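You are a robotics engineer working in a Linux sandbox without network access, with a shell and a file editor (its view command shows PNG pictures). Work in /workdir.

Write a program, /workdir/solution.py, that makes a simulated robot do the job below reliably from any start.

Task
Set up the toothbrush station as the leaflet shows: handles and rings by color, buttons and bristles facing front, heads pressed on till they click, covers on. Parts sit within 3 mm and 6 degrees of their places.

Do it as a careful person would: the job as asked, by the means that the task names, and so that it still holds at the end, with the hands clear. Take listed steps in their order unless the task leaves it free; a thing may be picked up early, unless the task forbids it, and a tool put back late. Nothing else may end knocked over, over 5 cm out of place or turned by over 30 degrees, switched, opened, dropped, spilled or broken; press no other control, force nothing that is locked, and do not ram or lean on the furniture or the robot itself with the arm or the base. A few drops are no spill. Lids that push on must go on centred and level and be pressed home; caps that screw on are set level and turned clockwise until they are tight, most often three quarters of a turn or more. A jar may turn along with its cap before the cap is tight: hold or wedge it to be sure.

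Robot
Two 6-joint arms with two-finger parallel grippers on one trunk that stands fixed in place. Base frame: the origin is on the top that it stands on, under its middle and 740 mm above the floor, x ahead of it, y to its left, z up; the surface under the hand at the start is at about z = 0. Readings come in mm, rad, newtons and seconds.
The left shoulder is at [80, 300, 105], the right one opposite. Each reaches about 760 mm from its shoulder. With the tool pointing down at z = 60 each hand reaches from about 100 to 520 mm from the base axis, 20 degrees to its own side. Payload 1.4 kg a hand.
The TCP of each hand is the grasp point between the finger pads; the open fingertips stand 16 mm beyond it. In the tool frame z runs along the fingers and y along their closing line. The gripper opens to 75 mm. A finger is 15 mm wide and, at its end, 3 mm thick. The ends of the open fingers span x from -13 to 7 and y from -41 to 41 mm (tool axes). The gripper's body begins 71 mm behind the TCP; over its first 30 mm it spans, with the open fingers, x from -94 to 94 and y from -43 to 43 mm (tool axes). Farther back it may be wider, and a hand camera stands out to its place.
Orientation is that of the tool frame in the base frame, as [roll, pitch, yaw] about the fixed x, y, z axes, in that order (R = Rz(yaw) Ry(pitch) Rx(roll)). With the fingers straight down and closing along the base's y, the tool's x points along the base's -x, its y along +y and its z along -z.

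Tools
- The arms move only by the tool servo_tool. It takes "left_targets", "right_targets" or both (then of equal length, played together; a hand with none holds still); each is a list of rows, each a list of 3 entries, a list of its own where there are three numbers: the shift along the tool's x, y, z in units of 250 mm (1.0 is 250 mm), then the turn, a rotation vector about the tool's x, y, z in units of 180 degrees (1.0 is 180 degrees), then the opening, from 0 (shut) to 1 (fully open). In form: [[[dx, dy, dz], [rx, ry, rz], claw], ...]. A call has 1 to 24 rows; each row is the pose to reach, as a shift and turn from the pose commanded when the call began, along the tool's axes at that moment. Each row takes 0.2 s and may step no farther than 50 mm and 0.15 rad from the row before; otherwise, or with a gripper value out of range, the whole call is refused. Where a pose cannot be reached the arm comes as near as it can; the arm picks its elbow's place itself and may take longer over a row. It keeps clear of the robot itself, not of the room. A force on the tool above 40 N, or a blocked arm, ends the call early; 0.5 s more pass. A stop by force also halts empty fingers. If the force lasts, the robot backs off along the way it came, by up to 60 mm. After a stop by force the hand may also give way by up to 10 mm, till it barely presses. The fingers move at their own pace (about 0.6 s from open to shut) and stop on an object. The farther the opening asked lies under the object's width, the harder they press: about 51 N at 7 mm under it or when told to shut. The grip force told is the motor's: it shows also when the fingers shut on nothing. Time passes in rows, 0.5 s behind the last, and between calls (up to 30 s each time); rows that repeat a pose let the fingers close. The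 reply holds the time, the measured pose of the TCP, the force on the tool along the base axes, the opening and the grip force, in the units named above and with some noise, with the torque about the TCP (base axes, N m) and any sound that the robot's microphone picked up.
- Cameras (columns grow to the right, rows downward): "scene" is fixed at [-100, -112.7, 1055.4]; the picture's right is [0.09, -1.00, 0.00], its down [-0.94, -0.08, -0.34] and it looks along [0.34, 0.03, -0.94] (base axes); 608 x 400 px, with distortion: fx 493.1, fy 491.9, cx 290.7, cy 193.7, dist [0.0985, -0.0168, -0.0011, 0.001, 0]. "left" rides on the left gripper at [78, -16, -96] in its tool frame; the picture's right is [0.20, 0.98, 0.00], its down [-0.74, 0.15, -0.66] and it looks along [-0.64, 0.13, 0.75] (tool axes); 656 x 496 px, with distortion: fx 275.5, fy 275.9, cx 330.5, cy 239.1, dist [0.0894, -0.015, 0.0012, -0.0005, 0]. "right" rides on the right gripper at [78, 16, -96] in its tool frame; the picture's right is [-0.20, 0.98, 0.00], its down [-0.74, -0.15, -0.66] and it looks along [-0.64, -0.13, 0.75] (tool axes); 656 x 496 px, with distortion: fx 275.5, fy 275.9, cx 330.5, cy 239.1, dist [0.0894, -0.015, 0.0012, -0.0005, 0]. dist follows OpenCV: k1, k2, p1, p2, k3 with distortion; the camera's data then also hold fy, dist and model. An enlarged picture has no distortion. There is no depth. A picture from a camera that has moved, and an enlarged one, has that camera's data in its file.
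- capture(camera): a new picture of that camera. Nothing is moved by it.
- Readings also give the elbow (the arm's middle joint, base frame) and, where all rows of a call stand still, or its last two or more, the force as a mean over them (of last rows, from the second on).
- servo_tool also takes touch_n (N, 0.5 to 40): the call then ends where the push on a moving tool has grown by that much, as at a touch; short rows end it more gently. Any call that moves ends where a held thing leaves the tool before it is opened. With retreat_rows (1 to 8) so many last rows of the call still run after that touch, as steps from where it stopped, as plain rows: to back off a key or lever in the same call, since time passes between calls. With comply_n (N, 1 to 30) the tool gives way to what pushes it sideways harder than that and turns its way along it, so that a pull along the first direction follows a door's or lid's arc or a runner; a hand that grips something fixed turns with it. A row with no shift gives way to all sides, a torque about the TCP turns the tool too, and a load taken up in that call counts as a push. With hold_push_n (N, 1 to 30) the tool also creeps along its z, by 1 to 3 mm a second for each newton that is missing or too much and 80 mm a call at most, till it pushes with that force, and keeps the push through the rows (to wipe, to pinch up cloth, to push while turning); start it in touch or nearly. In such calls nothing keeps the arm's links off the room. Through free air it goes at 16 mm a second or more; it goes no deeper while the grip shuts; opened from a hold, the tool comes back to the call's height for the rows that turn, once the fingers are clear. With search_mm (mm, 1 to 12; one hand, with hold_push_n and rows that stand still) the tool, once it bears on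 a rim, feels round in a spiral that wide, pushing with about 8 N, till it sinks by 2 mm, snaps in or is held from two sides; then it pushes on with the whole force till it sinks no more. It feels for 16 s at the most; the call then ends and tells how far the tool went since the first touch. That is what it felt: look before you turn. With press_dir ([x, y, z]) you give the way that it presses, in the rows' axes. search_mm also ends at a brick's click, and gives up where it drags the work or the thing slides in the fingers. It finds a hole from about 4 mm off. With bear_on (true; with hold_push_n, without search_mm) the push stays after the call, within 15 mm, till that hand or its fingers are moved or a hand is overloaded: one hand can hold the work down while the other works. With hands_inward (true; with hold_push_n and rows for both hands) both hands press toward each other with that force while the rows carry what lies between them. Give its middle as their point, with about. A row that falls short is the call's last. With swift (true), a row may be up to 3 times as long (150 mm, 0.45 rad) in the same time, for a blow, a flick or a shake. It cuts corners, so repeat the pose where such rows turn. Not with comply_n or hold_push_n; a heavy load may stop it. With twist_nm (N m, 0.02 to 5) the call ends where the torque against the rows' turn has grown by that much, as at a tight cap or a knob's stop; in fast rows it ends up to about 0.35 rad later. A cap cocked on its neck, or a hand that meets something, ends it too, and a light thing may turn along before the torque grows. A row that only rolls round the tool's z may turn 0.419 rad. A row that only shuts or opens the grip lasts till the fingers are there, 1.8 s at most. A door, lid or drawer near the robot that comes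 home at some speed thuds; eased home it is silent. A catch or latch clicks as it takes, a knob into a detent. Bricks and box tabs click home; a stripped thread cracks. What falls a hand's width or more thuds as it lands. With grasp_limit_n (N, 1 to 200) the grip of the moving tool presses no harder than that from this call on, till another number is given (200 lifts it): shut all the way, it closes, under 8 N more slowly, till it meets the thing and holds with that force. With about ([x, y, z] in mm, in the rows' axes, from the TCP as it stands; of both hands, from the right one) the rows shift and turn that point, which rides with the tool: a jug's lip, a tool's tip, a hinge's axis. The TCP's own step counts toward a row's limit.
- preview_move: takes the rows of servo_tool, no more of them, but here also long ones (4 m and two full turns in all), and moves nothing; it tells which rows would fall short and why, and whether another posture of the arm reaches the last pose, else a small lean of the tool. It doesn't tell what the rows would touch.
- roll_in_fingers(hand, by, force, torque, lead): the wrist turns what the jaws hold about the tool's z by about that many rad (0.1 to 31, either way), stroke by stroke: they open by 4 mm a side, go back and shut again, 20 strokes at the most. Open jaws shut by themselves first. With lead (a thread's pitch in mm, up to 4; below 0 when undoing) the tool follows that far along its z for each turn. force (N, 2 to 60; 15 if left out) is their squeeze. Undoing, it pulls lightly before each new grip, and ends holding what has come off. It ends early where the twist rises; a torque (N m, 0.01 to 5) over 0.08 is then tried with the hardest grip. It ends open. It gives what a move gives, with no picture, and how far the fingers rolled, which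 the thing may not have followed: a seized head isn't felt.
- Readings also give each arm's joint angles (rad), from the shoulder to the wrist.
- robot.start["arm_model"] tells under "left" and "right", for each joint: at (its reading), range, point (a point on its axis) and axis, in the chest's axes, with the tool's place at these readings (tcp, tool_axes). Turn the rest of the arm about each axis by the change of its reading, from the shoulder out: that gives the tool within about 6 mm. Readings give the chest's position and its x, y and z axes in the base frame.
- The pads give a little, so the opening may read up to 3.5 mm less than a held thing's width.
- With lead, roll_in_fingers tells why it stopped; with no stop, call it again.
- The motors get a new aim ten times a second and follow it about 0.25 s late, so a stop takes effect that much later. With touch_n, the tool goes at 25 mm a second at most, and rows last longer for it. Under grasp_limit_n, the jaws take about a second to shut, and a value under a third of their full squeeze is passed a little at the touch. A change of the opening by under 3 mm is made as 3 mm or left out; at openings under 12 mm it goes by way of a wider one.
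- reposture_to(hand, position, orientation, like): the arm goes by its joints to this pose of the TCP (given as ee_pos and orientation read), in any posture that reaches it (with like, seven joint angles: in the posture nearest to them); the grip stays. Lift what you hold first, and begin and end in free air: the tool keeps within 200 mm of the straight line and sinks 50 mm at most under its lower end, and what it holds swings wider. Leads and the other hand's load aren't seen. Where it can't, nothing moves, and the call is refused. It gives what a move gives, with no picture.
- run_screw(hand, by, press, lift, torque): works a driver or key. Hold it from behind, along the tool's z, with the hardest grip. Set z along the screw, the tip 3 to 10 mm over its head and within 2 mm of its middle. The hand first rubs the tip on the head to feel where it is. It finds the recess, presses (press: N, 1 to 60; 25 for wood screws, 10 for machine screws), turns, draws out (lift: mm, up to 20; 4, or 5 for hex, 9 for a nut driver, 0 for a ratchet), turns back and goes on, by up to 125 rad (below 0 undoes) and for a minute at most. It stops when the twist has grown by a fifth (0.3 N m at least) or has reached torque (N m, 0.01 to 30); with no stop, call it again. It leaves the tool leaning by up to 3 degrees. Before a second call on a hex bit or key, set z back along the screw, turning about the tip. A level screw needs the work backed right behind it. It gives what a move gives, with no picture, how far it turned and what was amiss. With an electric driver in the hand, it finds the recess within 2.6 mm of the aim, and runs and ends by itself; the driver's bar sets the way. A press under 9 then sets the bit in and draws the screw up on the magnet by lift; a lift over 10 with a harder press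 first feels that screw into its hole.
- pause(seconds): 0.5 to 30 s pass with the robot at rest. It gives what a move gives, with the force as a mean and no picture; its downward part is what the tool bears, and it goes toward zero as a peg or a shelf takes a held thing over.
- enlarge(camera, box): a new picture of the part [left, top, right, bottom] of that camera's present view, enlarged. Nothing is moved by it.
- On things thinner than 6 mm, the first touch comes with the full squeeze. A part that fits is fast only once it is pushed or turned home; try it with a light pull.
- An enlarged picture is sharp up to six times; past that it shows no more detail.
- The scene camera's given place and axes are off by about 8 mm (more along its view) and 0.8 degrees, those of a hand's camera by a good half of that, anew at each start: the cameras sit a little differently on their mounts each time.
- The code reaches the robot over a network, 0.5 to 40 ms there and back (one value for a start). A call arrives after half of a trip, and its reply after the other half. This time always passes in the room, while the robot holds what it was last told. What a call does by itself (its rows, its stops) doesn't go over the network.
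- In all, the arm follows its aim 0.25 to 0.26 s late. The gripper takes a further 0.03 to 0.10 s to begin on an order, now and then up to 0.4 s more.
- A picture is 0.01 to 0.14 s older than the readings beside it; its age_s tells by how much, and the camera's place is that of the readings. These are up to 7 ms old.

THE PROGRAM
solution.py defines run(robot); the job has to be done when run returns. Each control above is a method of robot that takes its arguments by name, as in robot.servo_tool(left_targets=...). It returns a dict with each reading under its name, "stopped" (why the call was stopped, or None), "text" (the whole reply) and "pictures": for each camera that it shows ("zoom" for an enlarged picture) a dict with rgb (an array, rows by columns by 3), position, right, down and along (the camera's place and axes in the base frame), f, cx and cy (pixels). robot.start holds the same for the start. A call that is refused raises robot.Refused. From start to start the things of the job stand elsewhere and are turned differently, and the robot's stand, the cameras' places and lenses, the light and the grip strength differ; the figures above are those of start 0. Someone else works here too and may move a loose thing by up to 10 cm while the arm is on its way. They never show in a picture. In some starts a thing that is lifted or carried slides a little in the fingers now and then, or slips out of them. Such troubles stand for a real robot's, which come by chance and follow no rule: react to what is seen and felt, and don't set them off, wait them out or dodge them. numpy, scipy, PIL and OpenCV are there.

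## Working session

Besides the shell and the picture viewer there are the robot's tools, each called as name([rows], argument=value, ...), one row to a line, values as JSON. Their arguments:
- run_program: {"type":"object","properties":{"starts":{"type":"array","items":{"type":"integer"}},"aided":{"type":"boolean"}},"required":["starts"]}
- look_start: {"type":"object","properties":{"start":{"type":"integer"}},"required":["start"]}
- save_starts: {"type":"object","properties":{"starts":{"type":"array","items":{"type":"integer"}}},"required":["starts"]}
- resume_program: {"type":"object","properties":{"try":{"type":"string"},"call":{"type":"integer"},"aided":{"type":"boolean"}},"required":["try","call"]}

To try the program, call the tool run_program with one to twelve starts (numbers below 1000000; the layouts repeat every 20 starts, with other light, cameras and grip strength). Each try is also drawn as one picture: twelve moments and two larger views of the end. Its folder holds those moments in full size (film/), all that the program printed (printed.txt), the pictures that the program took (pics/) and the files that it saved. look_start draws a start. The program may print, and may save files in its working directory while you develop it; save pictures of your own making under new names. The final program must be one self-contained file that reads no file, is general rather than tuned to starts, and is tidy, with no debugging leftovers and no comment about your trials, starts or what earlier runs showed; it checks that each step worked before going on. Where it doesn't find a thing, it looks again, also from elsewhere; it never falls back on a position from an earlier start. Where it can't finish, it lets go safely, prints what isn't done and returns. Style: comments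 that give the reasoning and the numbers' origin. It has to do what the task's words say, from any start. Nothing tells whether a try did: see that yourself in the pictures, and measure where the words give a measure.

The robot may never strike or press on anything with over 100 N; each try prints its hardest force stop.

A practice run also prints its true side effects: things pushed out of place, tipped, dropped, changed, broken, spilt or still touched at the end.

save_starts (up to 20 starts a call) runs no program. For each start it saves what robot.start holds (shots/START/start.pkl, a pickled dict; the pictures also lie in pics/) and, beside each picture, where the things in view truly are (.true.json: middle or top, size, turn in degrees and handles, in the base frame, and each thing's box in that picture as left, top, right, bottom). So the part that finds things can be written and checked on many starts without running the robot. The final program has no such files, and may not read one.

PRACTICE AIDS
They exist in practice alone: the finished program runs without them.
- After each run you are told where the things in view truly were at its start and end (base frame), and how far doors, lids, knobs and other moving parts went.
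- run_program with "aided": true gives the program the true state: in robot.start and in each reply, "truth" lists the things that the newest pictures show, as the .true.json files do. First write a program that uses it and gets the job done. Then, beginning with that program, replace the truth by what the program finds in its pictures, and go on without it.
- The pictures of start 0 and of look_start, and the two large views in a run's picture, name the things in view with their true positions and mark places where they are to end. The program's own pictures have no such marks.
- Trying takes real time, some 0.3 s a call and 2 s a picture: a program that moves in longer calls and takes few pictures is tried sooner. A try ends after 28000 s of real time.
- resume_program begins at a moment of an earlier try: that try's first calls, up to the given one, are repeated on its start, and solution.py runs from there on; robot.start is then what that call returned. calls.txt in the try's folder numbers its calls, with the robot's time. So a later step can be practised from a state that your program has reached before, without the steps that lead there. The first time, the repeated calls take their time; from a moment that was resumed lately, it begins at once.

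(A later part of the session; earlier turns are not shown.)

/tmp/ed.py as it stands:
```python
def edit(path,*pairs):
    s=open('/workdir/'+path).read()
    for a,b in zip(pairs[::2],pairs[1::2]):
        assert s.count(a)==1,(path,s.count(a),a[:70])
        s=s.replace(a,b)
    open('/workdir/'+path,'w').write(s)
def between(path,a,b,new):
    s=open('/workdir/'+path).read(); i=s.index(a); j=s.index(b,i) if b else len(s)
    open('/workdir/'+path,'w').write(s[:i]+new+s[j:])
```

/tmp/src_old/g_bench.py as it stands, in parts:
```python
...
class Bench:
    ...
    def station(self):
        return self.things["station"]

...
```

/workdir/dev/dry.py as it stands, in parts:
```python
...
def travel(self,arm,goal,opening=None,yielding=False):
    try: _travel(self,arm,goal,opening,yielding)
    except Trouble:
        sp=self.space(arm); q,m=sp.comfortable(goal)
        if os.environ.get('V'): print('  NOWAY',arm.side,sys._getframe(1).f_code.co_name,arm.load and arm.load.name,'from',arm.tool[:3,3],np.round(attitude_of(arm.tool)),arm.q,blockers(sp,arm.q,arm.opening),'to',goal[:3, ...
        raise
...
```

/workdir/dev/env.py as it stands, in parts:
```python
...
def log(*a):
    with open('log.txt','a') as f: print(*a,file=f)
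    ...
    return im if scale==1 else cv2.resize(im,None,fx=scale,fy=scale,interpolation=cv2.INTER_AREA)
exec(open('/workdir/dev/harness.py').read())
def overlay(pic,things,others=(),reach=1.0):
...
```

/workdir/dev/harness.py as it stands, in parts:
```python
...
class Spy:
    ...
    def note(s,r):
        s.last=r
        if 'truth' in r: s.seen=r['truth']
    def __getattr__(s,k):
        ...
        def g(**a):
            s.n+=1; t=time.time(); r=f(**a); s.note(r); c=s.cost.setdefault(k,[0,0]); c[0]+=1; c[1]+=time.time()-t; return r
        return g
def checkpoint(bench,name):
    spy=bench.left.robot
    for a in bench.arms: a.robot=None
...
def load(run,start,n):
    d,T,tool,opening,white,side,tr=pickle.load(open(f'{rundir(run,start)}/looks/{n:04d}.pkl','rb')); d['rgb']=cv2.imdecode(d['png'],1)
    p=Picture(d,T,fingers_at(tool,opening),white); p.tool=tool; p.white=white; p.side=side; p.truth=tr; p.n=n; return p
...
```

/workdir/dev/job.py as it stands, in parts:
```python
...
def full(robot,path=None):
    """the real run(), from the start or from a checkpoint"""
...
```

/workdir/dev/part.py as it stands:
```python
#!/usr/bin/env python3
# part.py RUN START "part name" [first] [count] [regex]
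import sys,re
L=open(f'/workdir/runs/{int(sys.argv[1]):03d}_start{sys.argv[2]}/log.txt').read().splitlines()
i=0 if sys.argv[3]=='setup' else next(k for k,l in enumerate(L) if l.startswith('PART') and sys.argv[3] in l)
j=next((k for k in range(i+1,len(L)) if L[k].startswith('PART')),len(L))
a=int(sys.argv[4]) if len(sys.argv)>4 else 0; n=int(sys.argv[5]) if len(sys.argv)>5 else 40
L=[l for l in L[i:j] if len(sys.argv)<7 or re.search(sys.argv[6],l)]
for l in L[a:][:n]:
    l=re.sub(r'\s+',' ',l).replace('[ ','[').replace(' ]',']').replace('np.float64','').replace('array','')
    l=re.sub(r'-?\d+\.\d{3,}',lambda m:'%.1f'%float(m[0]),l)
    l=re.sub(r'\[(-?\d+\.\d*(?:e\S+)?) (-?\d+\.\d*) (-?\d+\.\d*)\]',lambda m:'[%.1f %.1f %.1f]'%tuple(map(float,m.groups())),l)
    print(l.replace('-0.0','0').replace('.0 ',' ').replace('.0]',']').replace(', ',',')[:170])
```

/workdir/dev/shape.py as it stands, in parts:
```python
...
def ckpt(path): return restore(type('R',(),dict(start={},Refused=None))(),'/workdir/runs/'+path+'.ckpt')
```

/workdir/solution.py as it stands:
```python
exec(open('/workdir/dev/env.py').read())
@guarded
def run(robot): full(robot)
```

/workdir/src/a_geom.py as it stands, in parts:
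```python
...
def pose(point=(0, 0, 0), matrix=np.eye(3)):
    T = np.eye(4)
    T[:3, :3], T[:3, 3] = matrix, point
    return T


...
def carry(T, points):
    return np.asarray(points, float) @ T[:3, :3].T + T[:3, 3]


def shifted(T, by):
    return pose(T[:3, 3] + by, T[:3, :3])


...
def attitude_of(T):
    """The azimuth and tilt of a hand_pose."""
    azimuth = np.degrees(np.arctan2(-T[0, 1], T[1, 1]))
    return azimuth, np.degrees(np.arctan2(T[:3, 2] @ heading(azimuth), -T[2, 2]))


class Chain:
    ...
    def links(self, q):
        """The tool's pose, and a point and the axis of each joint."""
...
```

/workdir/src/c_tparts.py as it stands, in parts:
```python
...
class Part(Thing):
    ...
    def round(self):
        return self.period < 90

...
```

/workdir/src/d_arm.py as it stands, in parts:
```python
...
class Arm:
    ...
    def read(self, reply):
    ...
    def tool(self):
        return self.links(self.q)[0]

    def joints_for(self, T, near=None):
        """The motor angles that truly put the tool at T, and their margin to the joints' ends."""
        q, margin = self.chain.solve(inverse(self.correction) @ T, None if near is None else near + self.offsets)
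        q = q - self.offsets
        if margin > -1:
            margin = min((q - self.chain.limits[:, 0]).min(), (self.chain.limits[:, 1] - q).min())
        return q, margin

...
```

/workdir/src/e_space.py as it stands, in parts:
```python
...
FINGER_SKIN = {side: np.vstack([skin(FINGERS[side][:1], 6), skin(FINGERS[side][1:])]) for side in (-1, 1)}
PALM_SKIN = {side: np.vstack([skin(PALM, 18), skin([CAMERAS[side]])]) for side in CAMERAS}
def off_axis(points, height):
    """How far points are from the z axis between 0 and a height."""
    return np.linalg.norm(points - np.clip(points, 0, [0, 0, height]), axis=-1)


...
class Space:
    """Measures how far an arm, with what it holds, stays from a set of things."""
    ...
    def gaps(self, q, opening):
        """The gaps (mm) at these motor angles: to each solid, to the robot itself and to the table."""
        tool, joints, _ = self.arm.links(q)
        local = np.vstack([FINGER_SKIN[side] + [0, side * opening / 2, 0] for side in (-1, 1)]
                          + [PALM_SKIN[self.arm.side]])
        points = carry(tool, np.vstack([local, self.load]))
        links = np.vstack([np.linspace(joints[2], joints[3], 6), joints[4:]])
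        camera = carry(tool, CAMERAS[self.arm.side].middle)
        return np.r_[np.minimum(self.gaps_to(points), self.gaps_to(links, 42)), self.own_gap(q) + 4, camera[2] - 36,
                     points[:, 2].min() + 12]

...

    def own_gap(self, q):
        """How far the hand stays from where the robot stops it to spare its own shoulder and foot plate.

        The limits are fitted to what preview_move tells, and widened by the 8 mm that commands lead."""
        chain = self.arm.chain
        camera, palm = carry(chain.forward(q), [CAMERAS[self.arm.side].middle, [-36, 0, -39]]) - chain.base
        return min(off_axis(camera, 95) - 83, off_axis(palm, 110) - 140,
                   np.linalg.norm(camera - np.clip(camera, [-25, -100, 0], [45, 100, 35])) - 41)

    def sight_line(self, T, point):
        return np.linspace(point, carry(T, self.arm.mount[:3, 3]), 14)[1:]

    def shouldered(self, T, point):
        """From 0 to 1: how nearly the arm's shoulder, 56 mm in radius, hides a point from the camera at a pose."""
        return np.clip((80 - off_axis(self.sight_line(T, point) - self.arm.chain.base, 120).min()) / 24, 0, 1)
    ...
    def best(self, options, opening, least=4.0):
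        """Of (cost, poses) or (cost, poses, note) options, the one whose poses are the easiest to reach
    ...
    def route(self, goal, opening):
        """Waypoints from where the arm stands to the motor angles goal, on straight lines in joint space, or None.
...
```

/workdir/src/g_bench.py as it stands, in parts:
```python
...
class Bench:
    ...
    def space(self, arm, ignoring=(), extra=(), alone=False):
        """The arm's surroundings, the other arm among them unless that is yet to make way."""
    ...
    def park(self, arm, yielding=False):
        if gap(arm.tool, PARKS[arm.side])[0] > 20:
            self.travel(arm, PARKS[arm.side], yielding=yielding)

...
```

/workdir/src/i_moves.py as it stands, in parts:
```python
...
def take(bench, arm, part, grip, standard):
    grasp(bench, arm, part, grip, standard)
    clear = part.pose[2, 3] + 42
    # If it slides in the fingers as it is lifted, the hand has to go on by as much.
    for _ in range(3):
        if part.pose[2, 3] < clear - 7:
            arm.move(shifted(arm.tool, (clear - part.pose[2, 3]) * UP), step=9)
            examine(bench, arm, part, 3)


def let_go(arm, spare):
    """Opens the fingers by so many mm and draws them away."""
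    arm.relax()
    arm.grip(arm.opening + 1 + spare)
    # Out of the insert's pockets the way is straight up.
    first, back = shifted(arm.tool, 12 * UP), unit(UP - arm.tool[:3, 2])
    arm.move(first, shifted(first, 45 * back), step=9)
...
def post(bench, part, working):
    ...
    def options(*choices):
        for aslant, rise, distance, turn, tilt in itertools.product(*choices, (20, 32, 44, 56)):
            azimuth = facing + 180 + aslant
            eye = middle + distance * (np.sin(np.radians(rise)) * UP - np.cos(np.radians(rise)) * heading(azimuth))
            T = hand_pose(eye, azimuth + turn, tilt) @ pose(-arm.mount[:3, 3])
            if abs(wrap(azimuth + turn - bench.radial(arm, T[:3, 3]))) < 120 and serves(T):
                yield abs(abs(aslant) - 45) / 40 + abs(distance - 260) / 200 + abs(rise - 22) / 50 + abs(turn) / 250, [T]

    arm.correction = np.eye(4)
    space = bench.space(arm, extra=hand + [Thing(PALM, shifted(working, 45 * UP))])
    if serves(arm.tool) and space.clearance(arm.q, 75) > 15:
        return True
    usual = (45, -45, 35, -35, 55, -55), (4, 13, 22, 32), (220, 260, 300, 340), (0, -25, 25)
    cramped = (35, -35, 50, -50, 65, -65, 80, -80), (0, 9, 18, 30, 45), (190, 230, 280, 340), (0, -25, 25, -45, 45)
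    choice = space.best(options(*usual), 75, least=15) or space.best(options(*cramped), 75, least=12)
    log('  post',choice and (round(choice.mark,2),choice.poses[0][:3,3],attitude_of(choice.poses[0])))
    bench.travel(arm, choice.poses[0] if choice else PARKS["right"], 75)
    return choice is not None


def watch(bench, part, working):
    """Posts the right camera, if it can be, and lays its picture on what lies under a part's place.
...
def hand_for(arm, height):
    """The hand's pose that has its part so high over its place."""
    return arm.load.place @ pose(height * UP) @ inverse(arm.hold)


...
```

View /workdir/runs/030_start3/film.png

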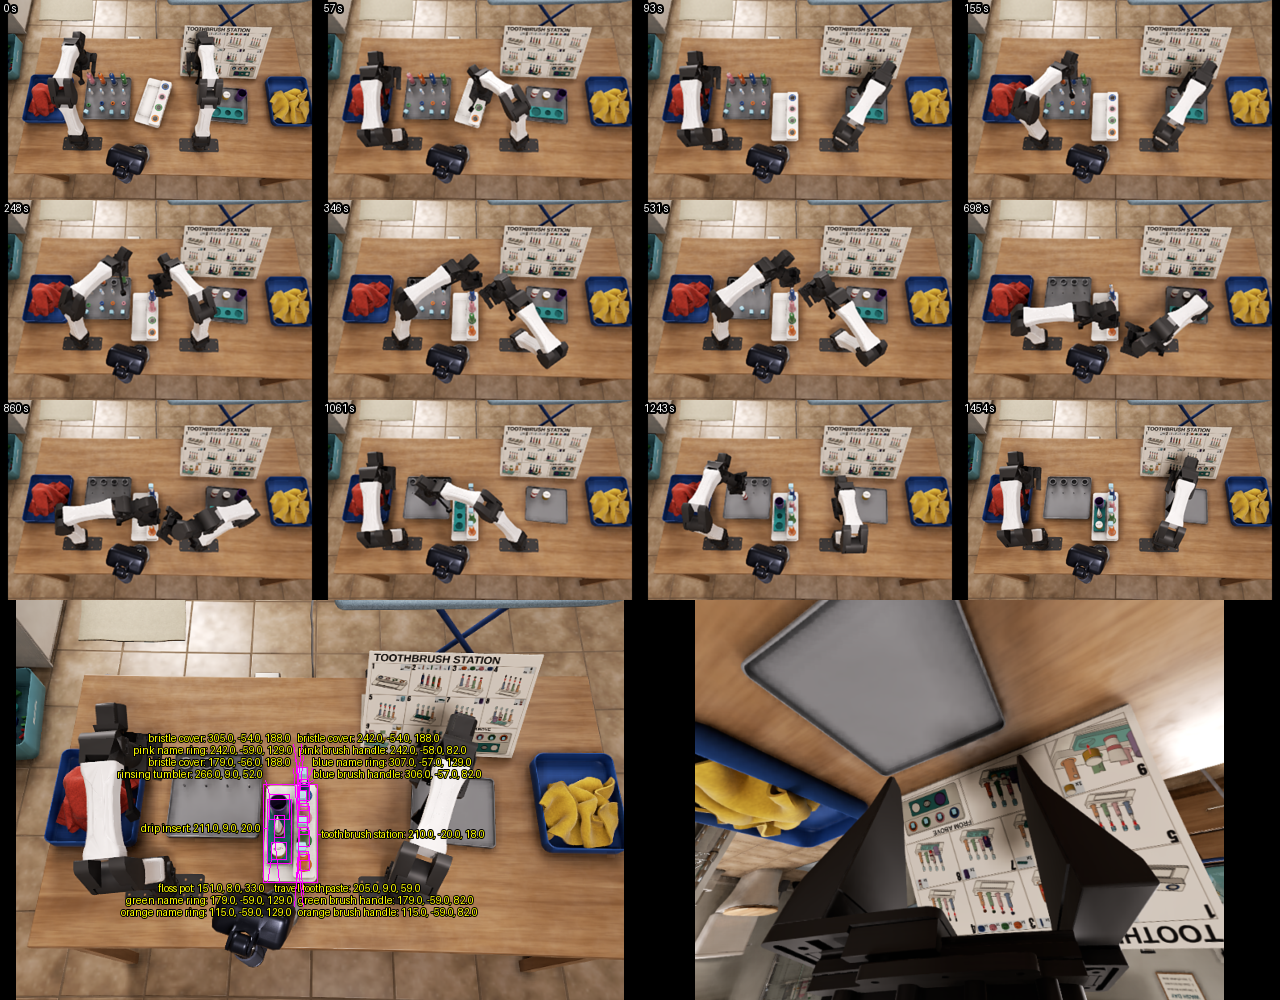

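```bash
cd /workdir; sed -n '987,990p;1009,1012p;1030,1034p' runs/030_start3/calls.txt | tr '\n' ';'; grep CHECKPOINT runs/030_start3/log.txt | cut -c1-40 | sed -n '1p;18,20p'; cat dev/selfc.py | head -40; cat runs/017*/solution.py | head -40; head -c 900 runs/017*/log.txt
```

```text
987 1221.1 s enlarge;988 1228.6 s servo_tool;989 1229.3 s reposture_to;990 1231.1 s servo_tool;1009 1252.1 s enlarge;1010 1259.7 s servo_tool;1011 1260.4 s reposture_to;1012 1262.2 s servo_tool;1030 1281.0 s enlarge;1031 1288.0 s servo_tool;1032 1289.1 s servo_tool;1033 1290.0 s servo_tool;1034 1290.0 s capture;CHECKPOINT setup call 104 clock None {'s
CHECKPOINT p16 call 866 clock None {'ser
CHECKPOINT p17 call 926 clock None {'ser
CHECKPOINT p18 call 1087 clock None {'se
exec(open('/workdir/dev/env.py').read())
import re
B=[];F=[];tab={}
for run,r0,dr in (('016',340,10),('017',232,6)):
    cd,out=pickle.load(open(f'runs/{run}_start0/prev.pkl','rb')); ch=Chain.__new__(Chain); ch.__dict__=cd
    for z,tilt,az,Ts,r in out:
        m=re.search(r'row ([\d, ]+) \(row \d+: ([^;]*)',r['text'])
        first=int(m.group(1).split(',')[0]) if m else 25; why=m.group(2) if m else ''
        tab[run,z,tilt,az]='%3d%s'%(r0-dr*first,'B' if 'body' in why else 'j') if m else '  - '
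        if 'body' in why and first>1: B.append((ch.solve(blend(Ts[first-2],Ts[first-1],.5))[0],(z,tilt,az)))
        elif first>1: F.append((ch.solve(Ts[first-2])[0],(z,tilt,az)))
if __name__=='__main__':
  print('        '+'    '.join('%4d'%a for a in (-85,-55,-40,-25,-12,0,12,25,40,55,85)))
  for z in (25,60,100):
    for tilt in (-30,-15,0,15,30,42): print('z%3d t%3d'%(z,tilt),'    '.join(tab['017',z,tilt,az] for az in (-85,-55,-40,-25,-12,0,12,25,40,55,85)))
exec(open('/workdir/dev/env.py').read())
@guarded
def run(robot):
    out=[]
    for side in ('left',):
        L=Arm(Spy(robot),side); back=inverse(L.command); base=L.chain.base
        for z in (25,60,100):
            for tilt in (-30,-15,0,15,30,42):
                for az in (-85,-55,-40,-25,-12,0,12,25,40,55,85):
                    Ts=[hand_pose(base+r*heading(-25)+z*UP,az-25,tilt) for r in range(226,82,-6)]
                    rows=[[list((back@T)[:3,3]/250),list(rotvec((back@T)[:3,:3])/np.pi),0.6] for T in Ts]
                    try: r=robot.preview_move(**{side+'_targets':rows}); out.append((z,tilt,az,Ts,{k:v for k,v in r.items() if k!='pictures'}))
                    except Exception as e: log(z,tilt,az,e)
    pickle.dump((L.chain.__dict__,out),open('prev.pkl','wb'))
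    for o in out[:1]: log(o[:3],o[4]['text'][:600])
(25, -30, -85) left hand would fall short: row 18, 19, 20, 21, 22, 23, 24 (row 18: the arm would meet the robot's body; short by 7.0 mm and 0.0 rad; no clear posture reaches the last pose from here)
```

```bash
cd /workdir; cat >> dev/harness.py <<'EOF'
_rt=Arm.run_through
def _logging_rt(self,way,*a,**k):
    r=_rt(self,way,*a,**k)
    if r:
        for w in way: log('   WAY',np.round(w,2).tolist(),self.links(w)[0][:3,3])
        log('   AT',np.round(self.q,2).tolist())
    return r
Arm.run_through=_logging_rt
EOF
python3 - <<'EOF'
p='/workdir/dev/harness.py'; s=open(p).read()
s=s.replace("""s.note(r); c=s.cost""","""s.note(r)
            if k=='servo_tool' and 'out of reach' in r['text']: log('   TEXT',s.n,r['text'][:260].replace('\\n',' '),np.round(r['left_joint angles' if 'left_targets' in a else 'right_joint angles'],2).tolist())
            c=s.cost""")
open(p,'w').write(s)
EOF
cat > solution.py <<'EOF'
exec(open('/workdir/dev/env.py').read())
class Quit(Exception): pass
_pa=put_aside
def put_aside(bench,arm):
    if arm.load is not None: raise Quit()
def seat(bench,part):
    watch(bench, part, hand_for(bench.left, 0)); raise Quit()
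@guarded
def run(robot): full(robot,'/workdir/runs/030_start3/p17.ckpt')
EOF
```

```text
(no output)
```

resume_program(try="030_start3", call=926, aided=true)

```text
start 3: the program ran to its end; ended at 1200 s after 42 calls; force stops 0; side effects: tb paste is still touched; picture: runs/031_start3/film.png
truly, at the start (base frame, mm): toothbrush station middle [292.0, -64.0, 18.0], turned 164.0 degrees; drip insert middle [232.0, -452.0, 12.0], turned -95.0 degrees; rinsing tumbler middle [323.0, -526.0, 40.0], turned -95.0 degrees; travel toothpaste middle [335.0, -391.0, 47.0], turned -95.0 degrees; floss pot middle [329.0, -457.0, 21.0], turned -95.0 degrees; blue brush handle middle [403.0, 160.0, 74.0], turned -90.0 degrees; blue name ring middle [282.0, 220.0, 9.0], turned -90.0 degrees; bristle cover middle [227.0, 295.0, 19.0], turned -26.0 degrees; pink brush handle middle [403.0, 280.0, 74.0], turned -90.0 degrees; pink name ring middle [282.0, 100.0, 9.0], turned -90.0 degrees; bristle cover middle [244.0, 213.0, 19.0], turned 129.0 degrees; green brush handle middle [403.0, 100.0, 74.0], turned -90.0 degrees; green name ring middle [270.0, 291.0, 9.0], turned 34.0 degrees; bristle cover middle [225.0, 160.0, 19.0], turned -90.0 degrees; orange brush handle middle [403.0, 220.0, 74.0], turned -90.0 degrees; orange name ring middle [282.0, 160.0, 9.0], turned -90.0 degrees
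truly, at the end (base frame, mm): toothbrush station middle [210.0, -20.0, 18.0], turned -180.0 degrees; drip insert middle [210.0, 9.0, 20.0], turned -180.0 degrees; rinsing tumbler middle [265.0, 9.0, 52.0], turned -46.0 degrees; travel toothpaste middle [232.0, 114.0, 92.0], turned -29.0 degrees; floss pot middle [329.0, -457.0, 21.0], turned -95.0 degrees; blue brush handle middle [306.0, -57.0, 82.0], turned -180.0 degrees; blue name ring middle [307.0, -57.0, 129.0], turned 154.0 degrees; bristle cover middle [179.0, -56.0, 188.0], turned 180.0 degrees; pink brush handle middle [242.0, -58.0, 82.0], turned -180.0 degrees; pink name ring middle [242.0, -59.0, 129.0], turned -117.0 degrees; bristle cover middle [242.0, -54.0, 188.0], turned 1.0 degrees; green brush handle middle [179.0, -59.0, 82.0], turned 179.0 degrees; green name ring middle [179.0, -59.0, 129.0], turned -137.0 degrees; bristle cover middle [305.0, -54.0, 188.0], turned 180.0 degrees; orange brush handle middle [115.0, -59.0, 82.0], turned -179.0 degrees; orange name ring middle [115.0, -59.0, 129.0], turned -149.0 degrees
^^^^^^^^^^^^
  File "<string>", line 9, in fit_part
  File "/workdir/src/j_job.py", line 29, in fit_part
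    put_aside(bench, arm)
    ~~~~~~~~~^^^^^^^^^^^^
  File "solution.py", line 5, in put_aside
    if arm.load is not None: raise Quit()
                             ^^^^^^^^^^^^
<run_path>.Quit
```

```bash
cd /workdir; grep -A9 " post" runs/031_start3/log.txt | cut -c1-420
```

```text
  post (np.float64(1.05), array([ 93.38, -70.42, 129.14]), (np.float64(25.370987896261724), np.float64(56.0)))
   TEXT 967 clock: 1198.8 left_ee_pos: [234.2, 123.8, 121.6] left_orientation: [-3.088, 0.649, 1.117] left_wrist_force: [1.2, -0.8, -2.2] left_moment: [-0.1, -0.07, -0.02] left_opening: 37.3 left_gripper_force: 9.0 left_joint angles: [0.522, -0.103, 0.0, 1.967, 1.295, 0.9 [0.0, -0.32, 0.0, 2.27, 1.33, 1.75, -0.09]
   STOP call 968 right out of reach [ 179.11 -334.26   92.99] [0.5 0.2 0.5]
   WAY [-0.31, -0.22, 1.77, 1.38, 1.61, 0.08] [ 269.37 -372.91  188.09]
   WAY [-0.47, -0.27, 2.22, 1.37, 1.63, -0.37] [ 159.07 -381.8    96.73]
   WAY [2.31, -0.56, 2.5, 1.19, 2.3, 1.37] [  32.   -150.61   71.38]
   WAY [1.94, -0.34, 2.25, 1.15, 2.55, 1.45] [ 93.38 -70.42 129.14]
   AT [0.0, -0.32, 2.27, 1.33, 1.75, -0.08]
  TROUBLE the right arm was stopped on its way: out of reach 968
Traceback (most recent call last):
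```

```bash
cd /workdir; cat > /tmp/t9.py <<'EOF'
exec(open('/workdir/dev/selfc.py').read().replace("__name__=='__main__'","0"))
np.set_printoptions(precision=1,suppress=True,linewidth=200)
def seg(p,a,b):
    t=np.clip((p-a)@(b-a)/((b-a)@(b-a)),0,1); return np.linalg.norm(p-a-t*(b-a)),t
def feats(ch,q,side='left'):
    T,pts,ax=ch.links(q); cam,palm=carry(T,[CAMERAS[side].middle,[-36,0,-39]])
    c=cam-ch.base;p=palm-ch.base
    own=min(off_axis(c, 95) - 75, off_axis(p, 110) - 132,np.linalg.norm(c - np.clip(c, [-25, -100, 0], [45, 100, 35])) - 33)
    return np.r_[own,seg(cam,pts[1],pts[2]),seg(palm,pts[1],pts[2]),np.linalg.norm(c[:2]),c[2],np.linalg.norm(p[:2]),p[2]]
print('own camUp t palmUp t camR camZ palmR palmZ')
b=ckpt('030_start3/p17'); print(b.left.chain.points, CAMERAS['left'].middle)
print(feats(b.right.chain,np.array([0.0,-0.32,2.27,1.33,1.75,-0.08]),'right'))
b=ckpt('030_start13/p12'); a=b.left
for n,pos in ((777,[195.2,321.7,39.1]),(837,[191.7,378.4,54.3])):
    p=load(30,13,n); T=p.tool.copy(); T[:3,3]=pos
    a.correction=np.eye(4)
    for d in ([0,0,0],[-5,-5,-1]):
        q=a.joints_for(shifted(T,np.array(d)))[0]; print(n,q.round(2).tolist(),feats(a.chain,q))
print('blocked with own>8'); 
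for q,k in B:
    f=feats(ch,q)
    if f[0]>8: print(k,f)
f=np.array([feats(ch,q) for q,k in F]+[feats(ch,q) for q,k in B]); print('min over surveyed',f.min(0))
EOF
python3 /tmp/t9.py
```

```text
own camUp t palmUp t camR camZ palmR palmZ
[[ 59.9 299.9  64.2]
 [ 79.9 299.7 105.1]
 [190.7 298.4 344.8]
 [442.6 295.6 356.1]
 [482.5 295.2 282.3]
 [443.1 295.  246.8]] [  94.  -19. -106.]
[ 21.8  41.8   0.4 134.8   0.   30.5 206.4 153.1 124.5]
777 [-0.07, 0.01, 2.27, 1.2, 1.67, -0.11] [ 31.3  50.6   0.3 158.    0.   71.2 173.8 173.6  67.8]
777 [-0.05, -0.01, 2.3, 1.19, 1.67, -0.09] [ 26.7  46.4   0.3 152.9   0.   65.8 172.5 168.   66.6]
837 [-0.38, -0.28, 2.35, 1.11, 1.66, -0.42] [ 24.6  65.3   0.2 156.8   0.   68.3 167.5 176.2  92.4]
837 [-0.37, -0.3, 2.38, 1.11, 1.66, -0.41] [ 19.3  59.8   0.2 150.3   0.   61.8 166.2 169.6  91.2]
blocked with own>8
(22, 0, -70) [  9.4 105.9   0.  129.2   0.  111.  128.  141.4  61. ]
(22, 0, 70) [  9.4 137.9   0.  129.2   0.  145.8 128.  141.4  61. ]
(22, 20, 70) [ 11.3 152.1   0.  128.6   0.  165.6  89.4 143.3  70.9]
(70, 0, 0) [ 17.8  47.8   0.2 151.1   0.   45.2 176.  171.  109. ]
(70, 0, -35) [ 22.   58.1   0.2 135.9   0.   53.4 176.  155.9 109. ]
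(70, 10, -35) [ 11.   61.6   0.2 139.7   0.   58.4 158.1 159.3 114.7]
(70, 20, -70) [ 11.6 125.6   0.  124.8   0.  133.3 137.5 143.3 119. ]
(25, -30, -85) [  8.8  99.7   0.2 138.1   0.  108.9 163.8 140.8  40.8]
(25, -30, -40) [ 13.5  46.4   0.2 141.2   0.   69.1 163.8 145.5  40.8]
(25, -30, -25) [ 18.5  41.4   0.2 145.5   0.   69.4 163.8 150.5  40.8]
(25, -30, -12) [ 20.9  42.8   0.3 147.7   0.   72.4 163.8 152.9  40.8]
(25, -30, 0) [ 15.7  44.2   0.2 142.9   0.   71.2 163.8 147.7  40.8]
(25, -15, -40) [ 16.1  59.3   0.2 153.    0.   71.2 151.7 163.9  53.4]
(25, -15, -25) [ 13.7  50.8   0.2 163.1   0.   68.2 151.7 174.7  53.4]
(25, -15, -12) [ 13.   47.9   0.2 165.4   0.   67.3 151.7 177.1  53.4]
(25, -15, 0) [ 12.3  48.9   0.2 160.4   0.   66.4 151.7 171.9  53.4]
(25, 15, -55) [ 10.6  89.1   0.  127.2   0.   96.4 103.1 142.6  72. ]
(25, 15, 55) [ 10.6 120.8   0.  127.2   0.  131.1 103.1 142.6  72. ]
(25, 30, 55) [  8.  130.8   0.  125.1   0.  140.5  69.8 140.   76.8]
(60, -30, -12) [  8.9  38.    0.4 124.4   0.   60.6 198.8 140.9  75.8]
(60, -15, -40) [  8.4  49.3   0.3 121.6   0.   49.7 186.7 140.4  88.4]
(60, -15, -25) [ 18.9  39.9   0.3 132.    0.   44.6 186.7 150.9  88.4]
(60, -15, -12) [ 21.2  37.    0.3 134.2   0.   43.4 186.7 153.2  88.4]
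(60, -15, 0) [ 21.9  43.2   0.3 134.9   0.   49.4 186.7 153.9  88.4]
(60, 0, -40) [ 12.4  58.3   0.2 124.6   0.   55.2 166.  144.4  99. ]
(60, 0, -25) [ 15.7  53.9   0.2 158.4   0.   56.5 166.  178.3  99. ]
(60, 0, -12) [ 14.9  50.2   0.2 166.5   0.   55.1 166.  186.4  99. ]
(60, 0, 0) [ 14.5  51.    0.2 161.1   0.   54.4 166.  181.   99. ]
(60, 0, 12) [ 10.   49.5   0.2 130.5   0.   46.7 166.  150.4  99. ]
(60, 15, -55) [ 10.6  94.2   0.  122.9   0.   96.4 138.1 142.6 107. ]
(60, 30, -55) [ 14.   96.9   0.  127.8   0.  109.5 104.8 146.  111.8]
(60, 30, 55) [  8.  126.    0.  122.    0.  140.5 104.8 140.  111.8]
(100, 0, -12) [ 15.3  39.7   0.4 129.    0.   13.1 206.  144.4 139. ]
(100, 0, 0) [ 10.   42.7   0.4 123.8   0.   21.  206.  139.  139. ]
(100, 15, -25) [ 15.1  50.3   0.2 136.4   0.   34.8 178.1 149.7 147. ]
(100, 15, -12) [ 12.1  45.2   0.2 155.    0.   26.1 178.1 169.2 147. ]
(100, 15, 0) [ 12.7  46.7   0.2 149.7   0.   28.1 178.1 163.7 147. ]
min over surveyed [-28.4  36.6   0.   93.5   0.   13.1  30.5  97.6  40.8]
```

```bash
cd /workdir; cat > /tmp/e.py <<'EOF'
exec(open('/workdir/dev/ed.py').read())
between('src/e_space.py','    def own_gap(self, q):','    def sight_line','''    def own_gap(self, q):
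        """How far the hand stays from where the robot stops it to spare its own shoulder, upper arm and foot plate.

        The limits are fitted to what preview_move tells, and widened by the 8 mm that commands lead."""
        chain = self.arm.chain
        tool, joints, _ = chain.links(q)
        camera, palm = carry(tool, [CAMERAS[self.arm.side].middle, [-36, 0, -39]]) - chain.base
        shares = np.linspace(0, 0.5, 11)
        upper_arm = joints[1] - chain.base + np.outer(shares, joints[2] - joints[1])
        return min(off_axis(camera, 95) - 83, off_axis(palm, 110) - 140,
                   (np.linalg.norm(camera - upper_arm, axis=1) - (84 - 70 * shares)).min(),
                   np.linalg.norm(camera - np.clip(camera, [-25, -100, 0], [45, 100, 35])) - 41)

''')
edit('src/i_moves.py','''    choice = space.best(options(*usual), 75, least=15) or space.best(options(*cramped), 75, least=12)
    log('  post',choice and (round(choice.mark,2),choice.poses[0][:3,3],attitude_of(choice.poses[0])))
    bench.travel(arm, choice.poses[0] if choice else PARKS["right"], 75)
    return choice is not None
''','''    for _ in range(3):
        choice = space.best(options(*usual), 75, least=15) or space.best(options(*cramped), 75, least=12)
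        log('  post',choice and (round(choice.mark,2),choice.poses[0][:3,3],attitude_of(choice.poses[0])))
        if not choice:
            break
        with contextlib.suppress(Trouble):
            bench.travel(arm, choice.poses[0], 75)
            return True
        arm.shunned.append(choice.poses[0])
    bench.park(arm)
    return False
''')
EOF
python3 /tmp/e.py; cat dev/ed.py; grep -n "def sight_line" src/e_space.py; python3 dev/part.py 30 13 "cover of the orange" 0 40 "measure|askew|TRUTH|press|thread" | cut -c1-170; grep inspect runs/030_start13/log.txt | cut -c1-100;  grep inspect runs/030_start3/log.txt | cut -c1-100
```

```text
def edit(path,*pairs):
    s=open('/workdir/'+path).read()
    for a,b in zip(pairs[::2],pairs[1::2]):
        assert s.count(a)==1,(path,s.count(a),a[:70])
        s=s.replace(a,b)
    open('/workdir/'+path,'w').write(s)
def between(path,a,b,new):
    s=open('/workdir/'+path).read(); i=s.index(a); j=s.index(b,i) if b else len(s)
    open('/workdir/'+path,'w').write(s[:i]+new+s[j:])
91:    def sight_line(self, T, point):
 measure [4.8 -2.1 45] [-1 -1.4 -0.1] moved [-0.5 0.2 0.9] [-0.6 -0.3 -0.8] [-1.7 0.1 2.1] [0 0 0] [[0.9,0.96],[0.91,0.9]] 978
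 measure [-0.6 -1.2 29.8] [-0.6 0.3 0.1] moved [-0.1 0 0] [0.2 0.6 -0.5] [-0.4 0.3 0.6] [0 0 0] [[0.96,1],[0.88,0.86]] 984
 measure [0 1.1 31.7] [-0.3 0 -0.1] moved [-0.1 0 0.1] [-0.5 -0.1 0.4] [-0.4 0.4 0.6] [0 0 0] [[0.89,1],[0.89,0.88]] 989
 measure [0.2 0 29.2] [-0.8 -0.1 -0.4] moved [0 0 0] [0.1 0.1 -0.2] [-0.3 0 0.1] [0 0 0] [[0.99,0.98],[0.89,0.83]] 992
 thread 26.5 0.5 0 [1.8 19.7] [0.1 0 1.2]
 press 6 [0.7 -1.3 0.1] [0.1 -1.9 7.8] 19 False
 measure [0.4 -1.1 0.8] [-0.7 0 0.2] moved [0.4 -0.2 -0.8] [0.4 -0.4 -0.4] [-0.1 0.5 0.7] [0 0 0] [[0.96,0.95],[0.83,0.89]] 998
 askew -0.9
 measure [0.4 -0.8 0.9] [-0.4 0.3 -0.1] moved [0.6 0 -0.1] [-0.1 -0.5 0.5] [-0.4 0.2 0.8] [0 0 0] [[1.0,1],[0.86,0.9]] 1003
 TRUTH [('station',253,3,18,-178,0),('cover',158,-34,188,2,0),('handle',158,-39,82,-179,0),('ring',158,-39,129,-128,0)]
PART inspect
  inspect cover of the blue brush [1.3 0.4] -1.6 True
  inspect cover of the pink brush [1.3 0.2] 0.3 True
  inspect cover of the green brush [0.6 0.1] 0.6 True
  inspect cover of the orange brush [1.2 0.5] 1.4 True
  inspect drip insert [ 1.5 -1.2] 0.1 True
  inspect tumbler [ 1.1 -0.5] 0.0 True
  inspect toothpaste [ 2.3 -0.3] 0.7 True
  inspect floss [0.8 0.3] 0.0 True
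CHECKPOINT inspect call 1303 clock None {'servo_tool': (737, 2039), 'capture': (104, 116), 'enlarge'
PART inspect
  inspect cover of the blue brush [ 0.7 -0.2] -0.8 True
  inspect cover of the pink brush [ 0.9 -0.3] 0.8 True
  inspect cover of the green brush [ 2.5 -0.1] -0.1 True
  inspect cover of the orange brush [ 3.3 -0.2] 0.2 True
  inspect drip insert [ 1.3 -1.3] -0.0 True
  inspect tumbler [ 1.  -0.3] 0.0 True
  inspect toothpaste [2.8 0.1] 0.1 True
  inspect floss [0.7 0.6] 0.0 True
CHECKPOINT inspect call 1166 clock None {'servo_tool': (672, 1886), 'capture': (100, 117), 'enlarge'
```

```bash
cd /workdir; cat > dev/hist.py <<'EOF'
# hist.py RUN START name x y [from]: truth history of the thing nearest (x,y)
import sys,glob,pickle,numpy as np
run,start,name,x,y=sys.argv[1:6]; last=None
for f in sorted(glob.glob(f'/workdir/runs/{int(run):03d}_start{start}/looks/*.pkl')):
    n=int(f[-8:-4])
    if len(sys.argv)>6 and n<int(sys.argv[6]): continue
    d=pickle.load(open(f,'rb')); tr=d[-1] or []
    for t in tr:
        if name in t['name'] and np.hypot(t['centre'][0]-float(x),t['centre'][1]-float(y))<25:
            k=(tuple(t['centre']),t['yaw'],t['tilt'])
            if k!=last: print(prev if last else '',n,d[-2],k); last=k
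            prev=n
EOF
python3 dev/hist.py 30 13 cover 158 -34 990; grep -E "^(PART|CHECKPOINT)" runs/030_start13/log.txt | cut -c1-30 | tail -12 | tr '\n' ';'
```

```text
 990 right ((158.0, -36.0, 219.0), 1.0, 0)
990 992 left ((158.0, -35.0, 217.0), 1.0, 1)
993 998 left ((158.0, -34.0, 188.0), 2.0, 0)
1219 1224 right ((158.0, -34.0, 188.0), 7.0, 0)
PART cover of the orange brush;CHECKPOINT p15 call 1004 clock;PART drip insert;CHECKPOINT p16 call 1095 clock;PART tumbler;CHECKPOINT p17 call 1156 clock;PART toothpaste;CHECKPOINT p18 call 1219 clock;PART floss;CHECKPOINT p19 call 1288 clock;PART inspect;CHECKPOINT inspect call 1303 c;
```

```bash
cd /workdir; python3 dev/part.py 30 13 "floss" 0 8 | cut -c1-170; python3 dev/part.py 30 13 "toothpaste" 0 30 "post|watch|TRUTH"| cut -c1-170; cat > /tmp/t9.py <<'EOF'
exec(open('/workdir/dev/env.py').read())
np.set_printoptions(precision=2,suppress=True,linewidth=200)
b=ckpt('030_start13/p18'); a=b.right
print('right',a.tool[:3,3],np.round(attitude_of(a.tool)),a.q,'corr',a.correction[:3,3]); print('left',b.left.tool[:3,3],np.round(attitude_of(b.left.tool)),b.left.q,b.left.opening)
c=b.covers[3]; print(c.pose[:3,3], b.station.pose[:3,3])
def show(a,goal):
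    def rt(route,**k):
        sp=Space(a,[c,b.heads[3],b.handles[3]])
        for x,y in zip(route,route[1:]):
            print('leg',a.links(y)[0][:3,3].round(),np.round(attitude_of(a.links(y)[0])),[round(sp.gaps(q,a.opening)[:-3].min()) for q in np.linspace(x,y,14)])
        a.q=route[-1]
    a.run_through=rt; a.grip=lambda *x,**k:None
    b.travel(a,goal)
show(b.left,PARKS['left']); p=load(30,13,1224); print(p.tool[:3,3]); show(b.right,p.tool)
EOF
python3 /tmp/t9.py
```

```text
PART floss
 restage right floss 6.6 ((90.0),(38.0)) [215 109 0] -45.0
 round 1 of 1 [-2.4 -0.4 0] [0 -0.3 0] [-2.4 -0.4 0] 0.2 1224
 examine floss [273.6 -357.3 4] -131.5 1.4 moved [-1.2 1.2 1.1] [0.3 0.9 -3.6] 0.93 False 1225
 examine floss [273.4 -356.4 3.5] -131.3 1.8 moved [-0.2 0.9 -0.5] [0.1 0.4 0.2] 0.95 False 1230
 gripped 36.8 [0.3 -0.1 1.4] ((-41.3),(38.0)) 56
 examine floss [271.9 -356.1 45.1] -131.4 2.3 moved [-0.8 0.5 0] [0.1 0.3 -0.1] 0.96 False 1234
 round 1 of 3 [-2.8 -5.7 -3.9] [-1.1 -0.8 1.7] [-2.8 -5.7 -3.9] 0 1237
 post (1.24,([167.91,-41.13,160.99]),((26.4),(44.0)))
 watch [0.6 -2.7 -0.7] 0.92 1198
 TRUTH [('station',253,3,18,-178,0),('insert',250,33,20,-178,0),('toothpaste',244,34,59,3,0)]
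CHECKPOINT p18 call 1219 clock None {'servo_tool': (687,1911),'capture': (97,109),'enlarge': (431,454),'reposture_to': (4,2)} cpu 215
right [164.34 -43.45 160.58] [28. 44.] [ 1.45 -0.33  2.05  0.9   2.16  0.85] corr [ -0.26 -10.51  -6.08]
left [254.74  39.3  146.49] [-89.  35.] [ 0.82 -0.13  1.91  0.91  1.25 -0.68] 44.3
[169.85 -40.52 174.  ] [263.96  -6.97   0.  ]
leg [280. 320. 230.] [-0. 20.] [25, 25, 25, 25, 25, 25, 25, 25, 25, 25, 25, 25, 25, 25]
[ 268.56 -351.94   89.6 ]
leg [166. -38. 264.] [27. 44.] [20, 19, 18, 17, 17, 17, 16, 17, 20, 23, 25, 25, 25, 25]
leg [ 269. -352.  250.] [-37.  39.] [25, 25, 25, 25, 25, 25, 25, 25, 25, 25, 25, 25, 25, 25]
leg [ 269. -352.   90.] [-37.  39.] [25, 25, 25, 25, 25, 25, 25, 25, 25, 25, 25, 25, 25, 25]
```

```bash
cd /workdir; cat src/h_station.py; cat dev/dry.py | head -70
```

```text
# ----------------------------------------------------------------------------------------------
# Step 1: the station
# ----------------------------------------------------------------------------------------------
def survey_handles(bench):
    """Finds the handles, and from their row the tray."""
    arm = bench.left
    for handle in bench.handles:
        handle.pose, handle.lost = None, True
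    for point, azimuth in (((370, 190), -10), ((370, 110), -20), ((360, 280), 0), ((370, 190), -45), ((370, 190), 25)):
        missing = [handle for handle in bench.handles if handle.pose is None]
        if missing and bench.view(arm, np.array([*point, 50.0]), 190, azimuth, 28):
            scan(bench, arm, missing, np.array([380.0, 190, 0]), 220)
    feet = [handle.pose[:3, 3] for handle in bench.handles if handle.pose is not None]
    if len(feet) < 4:
        raise Trouble("the handles can't be found")
    feet = np.array(sorted(feet, key=lambda foot: -foot[1]))
    row = feet[3] - feet[0]
    tray = bench.tray.pose = upright(feet.mean(0) * [1, 1, 0], np.degrees(np.arctan2(row[1], row[0])))
    # Bins and cloths stand some way past the tray's left rim.
    bench.zones["bins"] = Thing([Piece(slab((300, 400), (0, 150), at=(-335, -60)))], tray)
    bench.zones["brushes"] = Thing([Piece(slab((220, 28), (0, 146))), Piece(slab((200, 16), (0, 71), at=(0, -64))),
                                    Piece(slab((250, 130), (0, 35), at=(0, -150)))], tray)


def survey(bench, arm, parts, zone_name, views):
    """Finds parts, so that the hands can keep clear of them, and drops the zone that stood in for them.

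    Each view is a point, the hand's distance from it, and its turn from the shoulder's azimuth."""
    for point, distance, turn in views:
        missing = [part for part in parts if part.pose is None]
        if missing and bench.view(arm, point, distance, bench.radial(arm, point) + turn, 15):
            scan(bench, arm, missing, bench.home_of(missing[0]), 210)
    for part in parts:
        if part.pose is None:
            with contextlib.suppress(Lost):  # it may show once others are out of the way
                search(bench, part, 0.55)
    del bench.zones[zone_name]


def station_goal(bench):
    """Where the station is best worked on: its front along the tray's right rim."""
    rim = carry(bench.tray.pose, [[125, 37, 0], [125, -213, 0]])[:, 1].min()
    # 15 mm from the rim, and as near as keeps it 30 mm from the trunk's foot, which is 50 mm in radius.
    beside = np.clip(15 - rim, 0, 50)
    return upright([135 + np.sqrt(80 ** 2 - beside ** 2), rim - 85.0, 0], 180)


def pull_along(arm, path):
    """Takes the hand through a level path against the friction of what it drags."""
    lag, twist = np.zeros(3), 0.0
    # The soft wrist trails by up to 15 mm and 8 degrees: each stretch makes up for the last one's lag.
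    for goals in [path[i:i + 4] for i in range(1, len(path), 4)] + [path[-1:]] * 3:
        pull = 3 * unit((goals[-1][:3, 3] - arm.tool[:3, 3]) * [1, 1, 0])
        if arm.move(*[pose(T[:3, 3] + lag, rot(twist * UP) @ T[:3, :3]) for T in goals], step=20, force=pull):
            return
        log('  drag',goals[-1][:3,3]-arm.tool[:3,3],np.degrees(rotvec(goals[-1][:3,:3]@arm.tool[:3,:3].T)),arm.force,round(arm.opening,1))
        lag = np.clip(lag + 0.7 * (goals[-1][:3, 3] - arm.tool[:3, 3]) * [1, 1, 0], -20, 20)
        twist = np.clip(twist + 0.7 * rotvec(goals[-1][:3, :3] @ arm.tool[:3, :3].T)[2], -0.2, 0.2)


def drag_station(bench, waypoints):
    """Grips the station's bar with the right hand and slides it toward the last waypoint, as far as
    the wrist can roll."""
    arm, station = bench.right, bench.station
    path = [station.pose]
    for waypoint in waypoints:
        distance, angle = gap(path[-1], waypoint)
        path += [blend(path[-1], waypoint, share)
                 for share in np.linspace(0, 1, int(max(distance / 12, angle / 0.09)) + 2)[1:]]
    # The tips go 18 mm down the bar's sides, which keeps them over the fence.
    grips = [hand_pose(ROW_MIDDLE - 2 * UP, azimuth, 0) for azimuth in (0, 180)]
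    space = bench.space(arm, [station, bench.zones.get("station")])

    def steps(grip):
        for i, where in enumerate(path):
            q, mark = space.comfortable(where @ grip)
            if mark < 0.3 or space.clearance(q, 60 if i else 75) < 5:
                return i
        return len(path)

    grip = max(grips, key=steps)
    path = path[:steps(grip)]
    if len(path) < 2:
        raise Trouble("the station's bar can't be gripped")
    bench.travel(arm, shifted(station.pose @ grip, 55 * UP), 75)
    seen = Thing(STATION, station.pose)
    picture = arm.look()
    fit([(picture, seen)], [Freedom(seen, (5, 5, 3), (1, 1, 2), carry(seen.pose, ROW_MIDDLE))], (6, 4, 2, 1))
    if picture.support(seen)[0] < 0.6:
        return
    goal = upright(seen.pose[:3, 3], yaw_of(seen.pose)) @ grip
    arm.settle(shifted(goal, 25 * UP), within=2)
    arm.move(goal, step=8)
    arm.grip(0)
    log('gripped',arm.opening, seen.pose[:3,3],station.pose[:3,3],len(path))
    bench.station_moves += 1
    try:
        if abs(arm.opening - 56) < 5:
            pull_along(arm, [shifted(where @ grip, (arm.tool[2, 3] - (path[0] @ grip)[2, 3]) * UP) for where in path])
            station.pose = upright((arm.tool @ inverse(grip))[:3, 3] * [1, 1, 0], yaw_of(arm.tool @ inverse(grip)))
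    finally:
        arm.relax()
        arm.grip(75)
        arm.move(shifted(arm.tool, 55 * UP), step=15)


def place_station(bench):
    """Slides the station on the table until it faces the brush tray."""
    goal = station_goal(bench)
    # Turning, it sweeps a circle of 152 mm: that fits between the trays, the trunk and the leaflet.
    hub = np.array([240.0, goal[1, 3] - 77.0, 0])
    for _ in range(7):
        now = bench.station.pose
        distance, angle = gap(now, goal)
        log('station',now[:3,3],yaw_of(now),'goal',goal[:3,3])
        if distance < 9 and angle < np.radians(4):
            return
        turning = [upright(hub, yaw_of(now)), upright(hub, 180)] if angle > np.radians(12) else []
        drag_station(bench, turning + [goal])
        bench.locate_station(bench.right)
    raise Trouble("the station can't be turned toward the tray")


def set_up(bench):
    left, right = bench.arms
    if not bench.wake(right, [(260, -110), (260, -40), (260, -200), (200, -110), (320, -110)]):
        raise Trouble("the station can't be found")
    bench.calibrate(right, [(130, -45, 20), (130, 45, 20), (150, 0, 42), (90, 0, 8)])
    bench.park(right)
    bench.wake(left, [carry(bench.station.pose, ROW_MIDDLE)[:2] + [0, shift] for shift in (0, 60, 120)])
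    bench.calibrate(left, [(170, -30, 35), (150, 25, 30)])
    survey_handles(bench)
    bench.park(left)
    place_station(bench)
    survey(bench, right, bench.sundries, "sundries",
           [(SUNDRIES_GROUND + [*shift, 30], 165, turn) for shift, turn in
            (((15, 20), 0), ((15, -80), 0), ((-60, 70), -35), ((40, -20), 35), ((-50, -90), 25), ((0, 110), -35))])
    del bench.zones["station"]
    bench.calibrate(left, [(130, -20, 20), (140, -45, 38), (120, 25, 25), (70, -10, 30)])
    survey_handles(bench)  # again, now that the arm is known better
    survey(bench, left, bench.rings + bench.covers + bench.heads, "brushes",
           [(carry(bench.tray.pose, [*place, 20]), 140, turn) for place, turn in
            (((0, -115), 15), ((0, -30), 15), ((-50, -170), -30), ((50, -170), 40), ((-70, -90), 20), ((70, -90), 0))])
# geometry-only dry run from a setup checkpoint: dry.py ckpt[:seed] ...   (seed>0 shuffles loose parts like "someone else")
exec(open('/workdir/dev/env.py').read())
LOG=[]
def log(*a): LOG.append(' '.join(map(str,a)))
def checkpoint(*a): pass
def report(*a): pass
def _send(self,*a,**k): return None
def _set(self,q):
    self.q=self.motors=np.array(q); self.posted=False
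    if self.load is not None: self.load.pose=self.tool@self.hold
def _follow(self,path,**k):
    if self.load is None: self.opening=self.claw*75
    fine=len(path)>0 and sys._getframe(1).f_code.co_name=='move'
    ign=[] if not fine or CUR[0] is None else B.touching(CUR[0])
    sp=B.space(self,ign); line=[self.q]+list(path); g=[sp.clearance(a+(b-a)*t,self.opening) for a,b in zip(line,line[1:]) for t in (.5,1)]
    if min(g)<(-1 if fine else 3): NOTE.append(f"{self.side[0]} {sys._getframe(2).f_code.co_name}<{sys._getframe(3).f_code.co_name} gap {min(g):.0f}")
    _set(self,path[-1])
def _nudge(self,goal,point=None,learn=True): _set(self,self.joints_for(goal,self.q)[0])
def _grip(self,opening,**k):
    self.claw=opening/75
    if opening: self.load=None; self.opening=min(75,opening)
    else: self.opening=sys._getframe(1).f_locals['grip'].width-1
Arm.follow=_follow; Arm.nudge=_nudge; Arm.grip=_grip; Arm.relax=lambda s:None
Arm.press=lambda s,goal,f,p:(_nudge(s,hand_for(s,0)),setattr(s,'snapped',s.load.snaps))
def examine(*a): return 0.9
def look_round(*a): return None
def check_neighbours(*a): pass
def measure(b,part,*a):
    if b.left.load is not part: part.pose=part.place
    return .9,.9
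def watch(bench,part,working):
    if not post(bench,part,working):
        NOTE.append('no post')
        if os.environ.get('V'):
            import pickle as P
            class Pk(P.Pickler):
                def persistent_id(s,o): return ('cls',o.__name__) if isinstance(o,type) and globals().get(o.__name__) is o else None
            spy=bench.left.robot
            for a in bench.arms: a.robot=None
            Pk(open(f'/workdir/runs/nopost_{name[-1]}.ckpt','wb')).dump((0,bench))
            for a in bench.arms: a.robot=spy
    return True
def search(bench,part,standard): part.lost=False; NOTE.append('search')
_travel=Bench.travel
def blockers(sp,q,op):
    g=sp.gaps(q,op); i=g.argmin(); return round(g[i],1),(sp.middles[i].round() if i<len(sp.solids) else ['own','camera','table'][i-len(sp.solids)])
def travel(self,arm,goal,opening=None,yielding=False):
    try: _travel(self,arm,goal,opening,yielding)
    except Trouble:
        sp=self.space(arm); q,m=sp.comfortable(goal)
        if os.environ.get('V'): print('  NOWAY',arm.side,sys._getframe(1).f_code.co_name,arm.load and arm.load.name,'from',arm.tool[:3,3],np.round(attitude_of(arm.tool)),arm.q,blockers(sp,arm.q,arm.opening),'to',goal[:3,3],np.round(attitude_of(goal)),q,m,blockers(sp,q,arm.opening),'other',self.other(arm).tool[:3,3])
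        raise
Bench.travel=travel
FROM=int(os.environ.get('FROM',0))
for arg in sys.argv[1:]:
    name,seed=(arg+':0').split(':')[:2]; B=ckpt(name+'/setup'); refresh(B); rng=np.random.default_rng(int(seed)); CUR=[None]; t0=time.time(); out=[]
    B.station.pose=station_goal(B)@upright(rng.normal(size=3)*[4,4,0]*(int(seed)>0),rng.normal()*1.5*(int(seed)>0))
    for a in B.arms: a.correction=np.eye(4); a.motors=a.q
    for part in B.parts:
        if part.pose is None: out.append('unfound '+part.name); part.seated=True; part.pose=part.place
    for part in B.parts[:FROM]: part.pose=part.place; part.seated=True
    if int(seed):
        for part in rng.choice(B.rings+B.covers+B.sundries,3,replace=False):
            for _ in range(200*(not part.seated)):
                T=upright(part.pose[:3,3]+heading(rng.uniform(0,360))*rng.uniform(40,100),yaw_of(part.pose)+rng.uniform(-40,40))
                if part not in B.sundries: T[2,3]=TRAY_FLOOR*B.on_tray(T[:3,3])
                if T[0,3]>150 and B.space(B.left,[part],alone=True).gap_to(carry(T,skin(part.pieces,6)))>6: part.pose=T; os.environ.get('V') and print('  moved',part.name,carry(inverse(B.tray.pose),T[:3,3]).round(),T[:3,3].round()); break
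    for parts in B.steps:
      for _ in range(2):
        for part in parts:
```

```bash
cd /workdir; cat > /tmp/e.py <<'EOF'
exec(open('/workdir/dev/ed.py').read())
edit('src/e_space.py','''        local = np.vstack([FINGER_SKIN[side] + [0, side * opening / 2, 0] for side in (-1, 1)]
                          + [PALM_SKIN[self.arm.side]])
''','''        # A hand that is wide open to look mustn't straddle a brush: a third finger fills the gap.
        local = np.vstack([FINGER_SKIN[side] + [0, side * opening / 2, 0] for side in (-1, 1)]
                          + [FINGER_SKIN[1]] * int(opening > 72) + [PALM_SKIN[self.arm.side]])
''')
EOF
python3 /tmp/e.py; (python3 dev/dry.py 030_start13 029_start2 029_start5 > /tmp/d1.txt 2>&1 &  python3 dev/dry.py 030_start3 029_start11 029_start6 > /tmp/d2.txt 2>&1; wait); cut -c1-700 /tmp/d1.txt /tmp/d2.txt
```

```text
Still running in the background as job /tmp/bash_jobs.1000/457834a94f15 (pid 9019).
```

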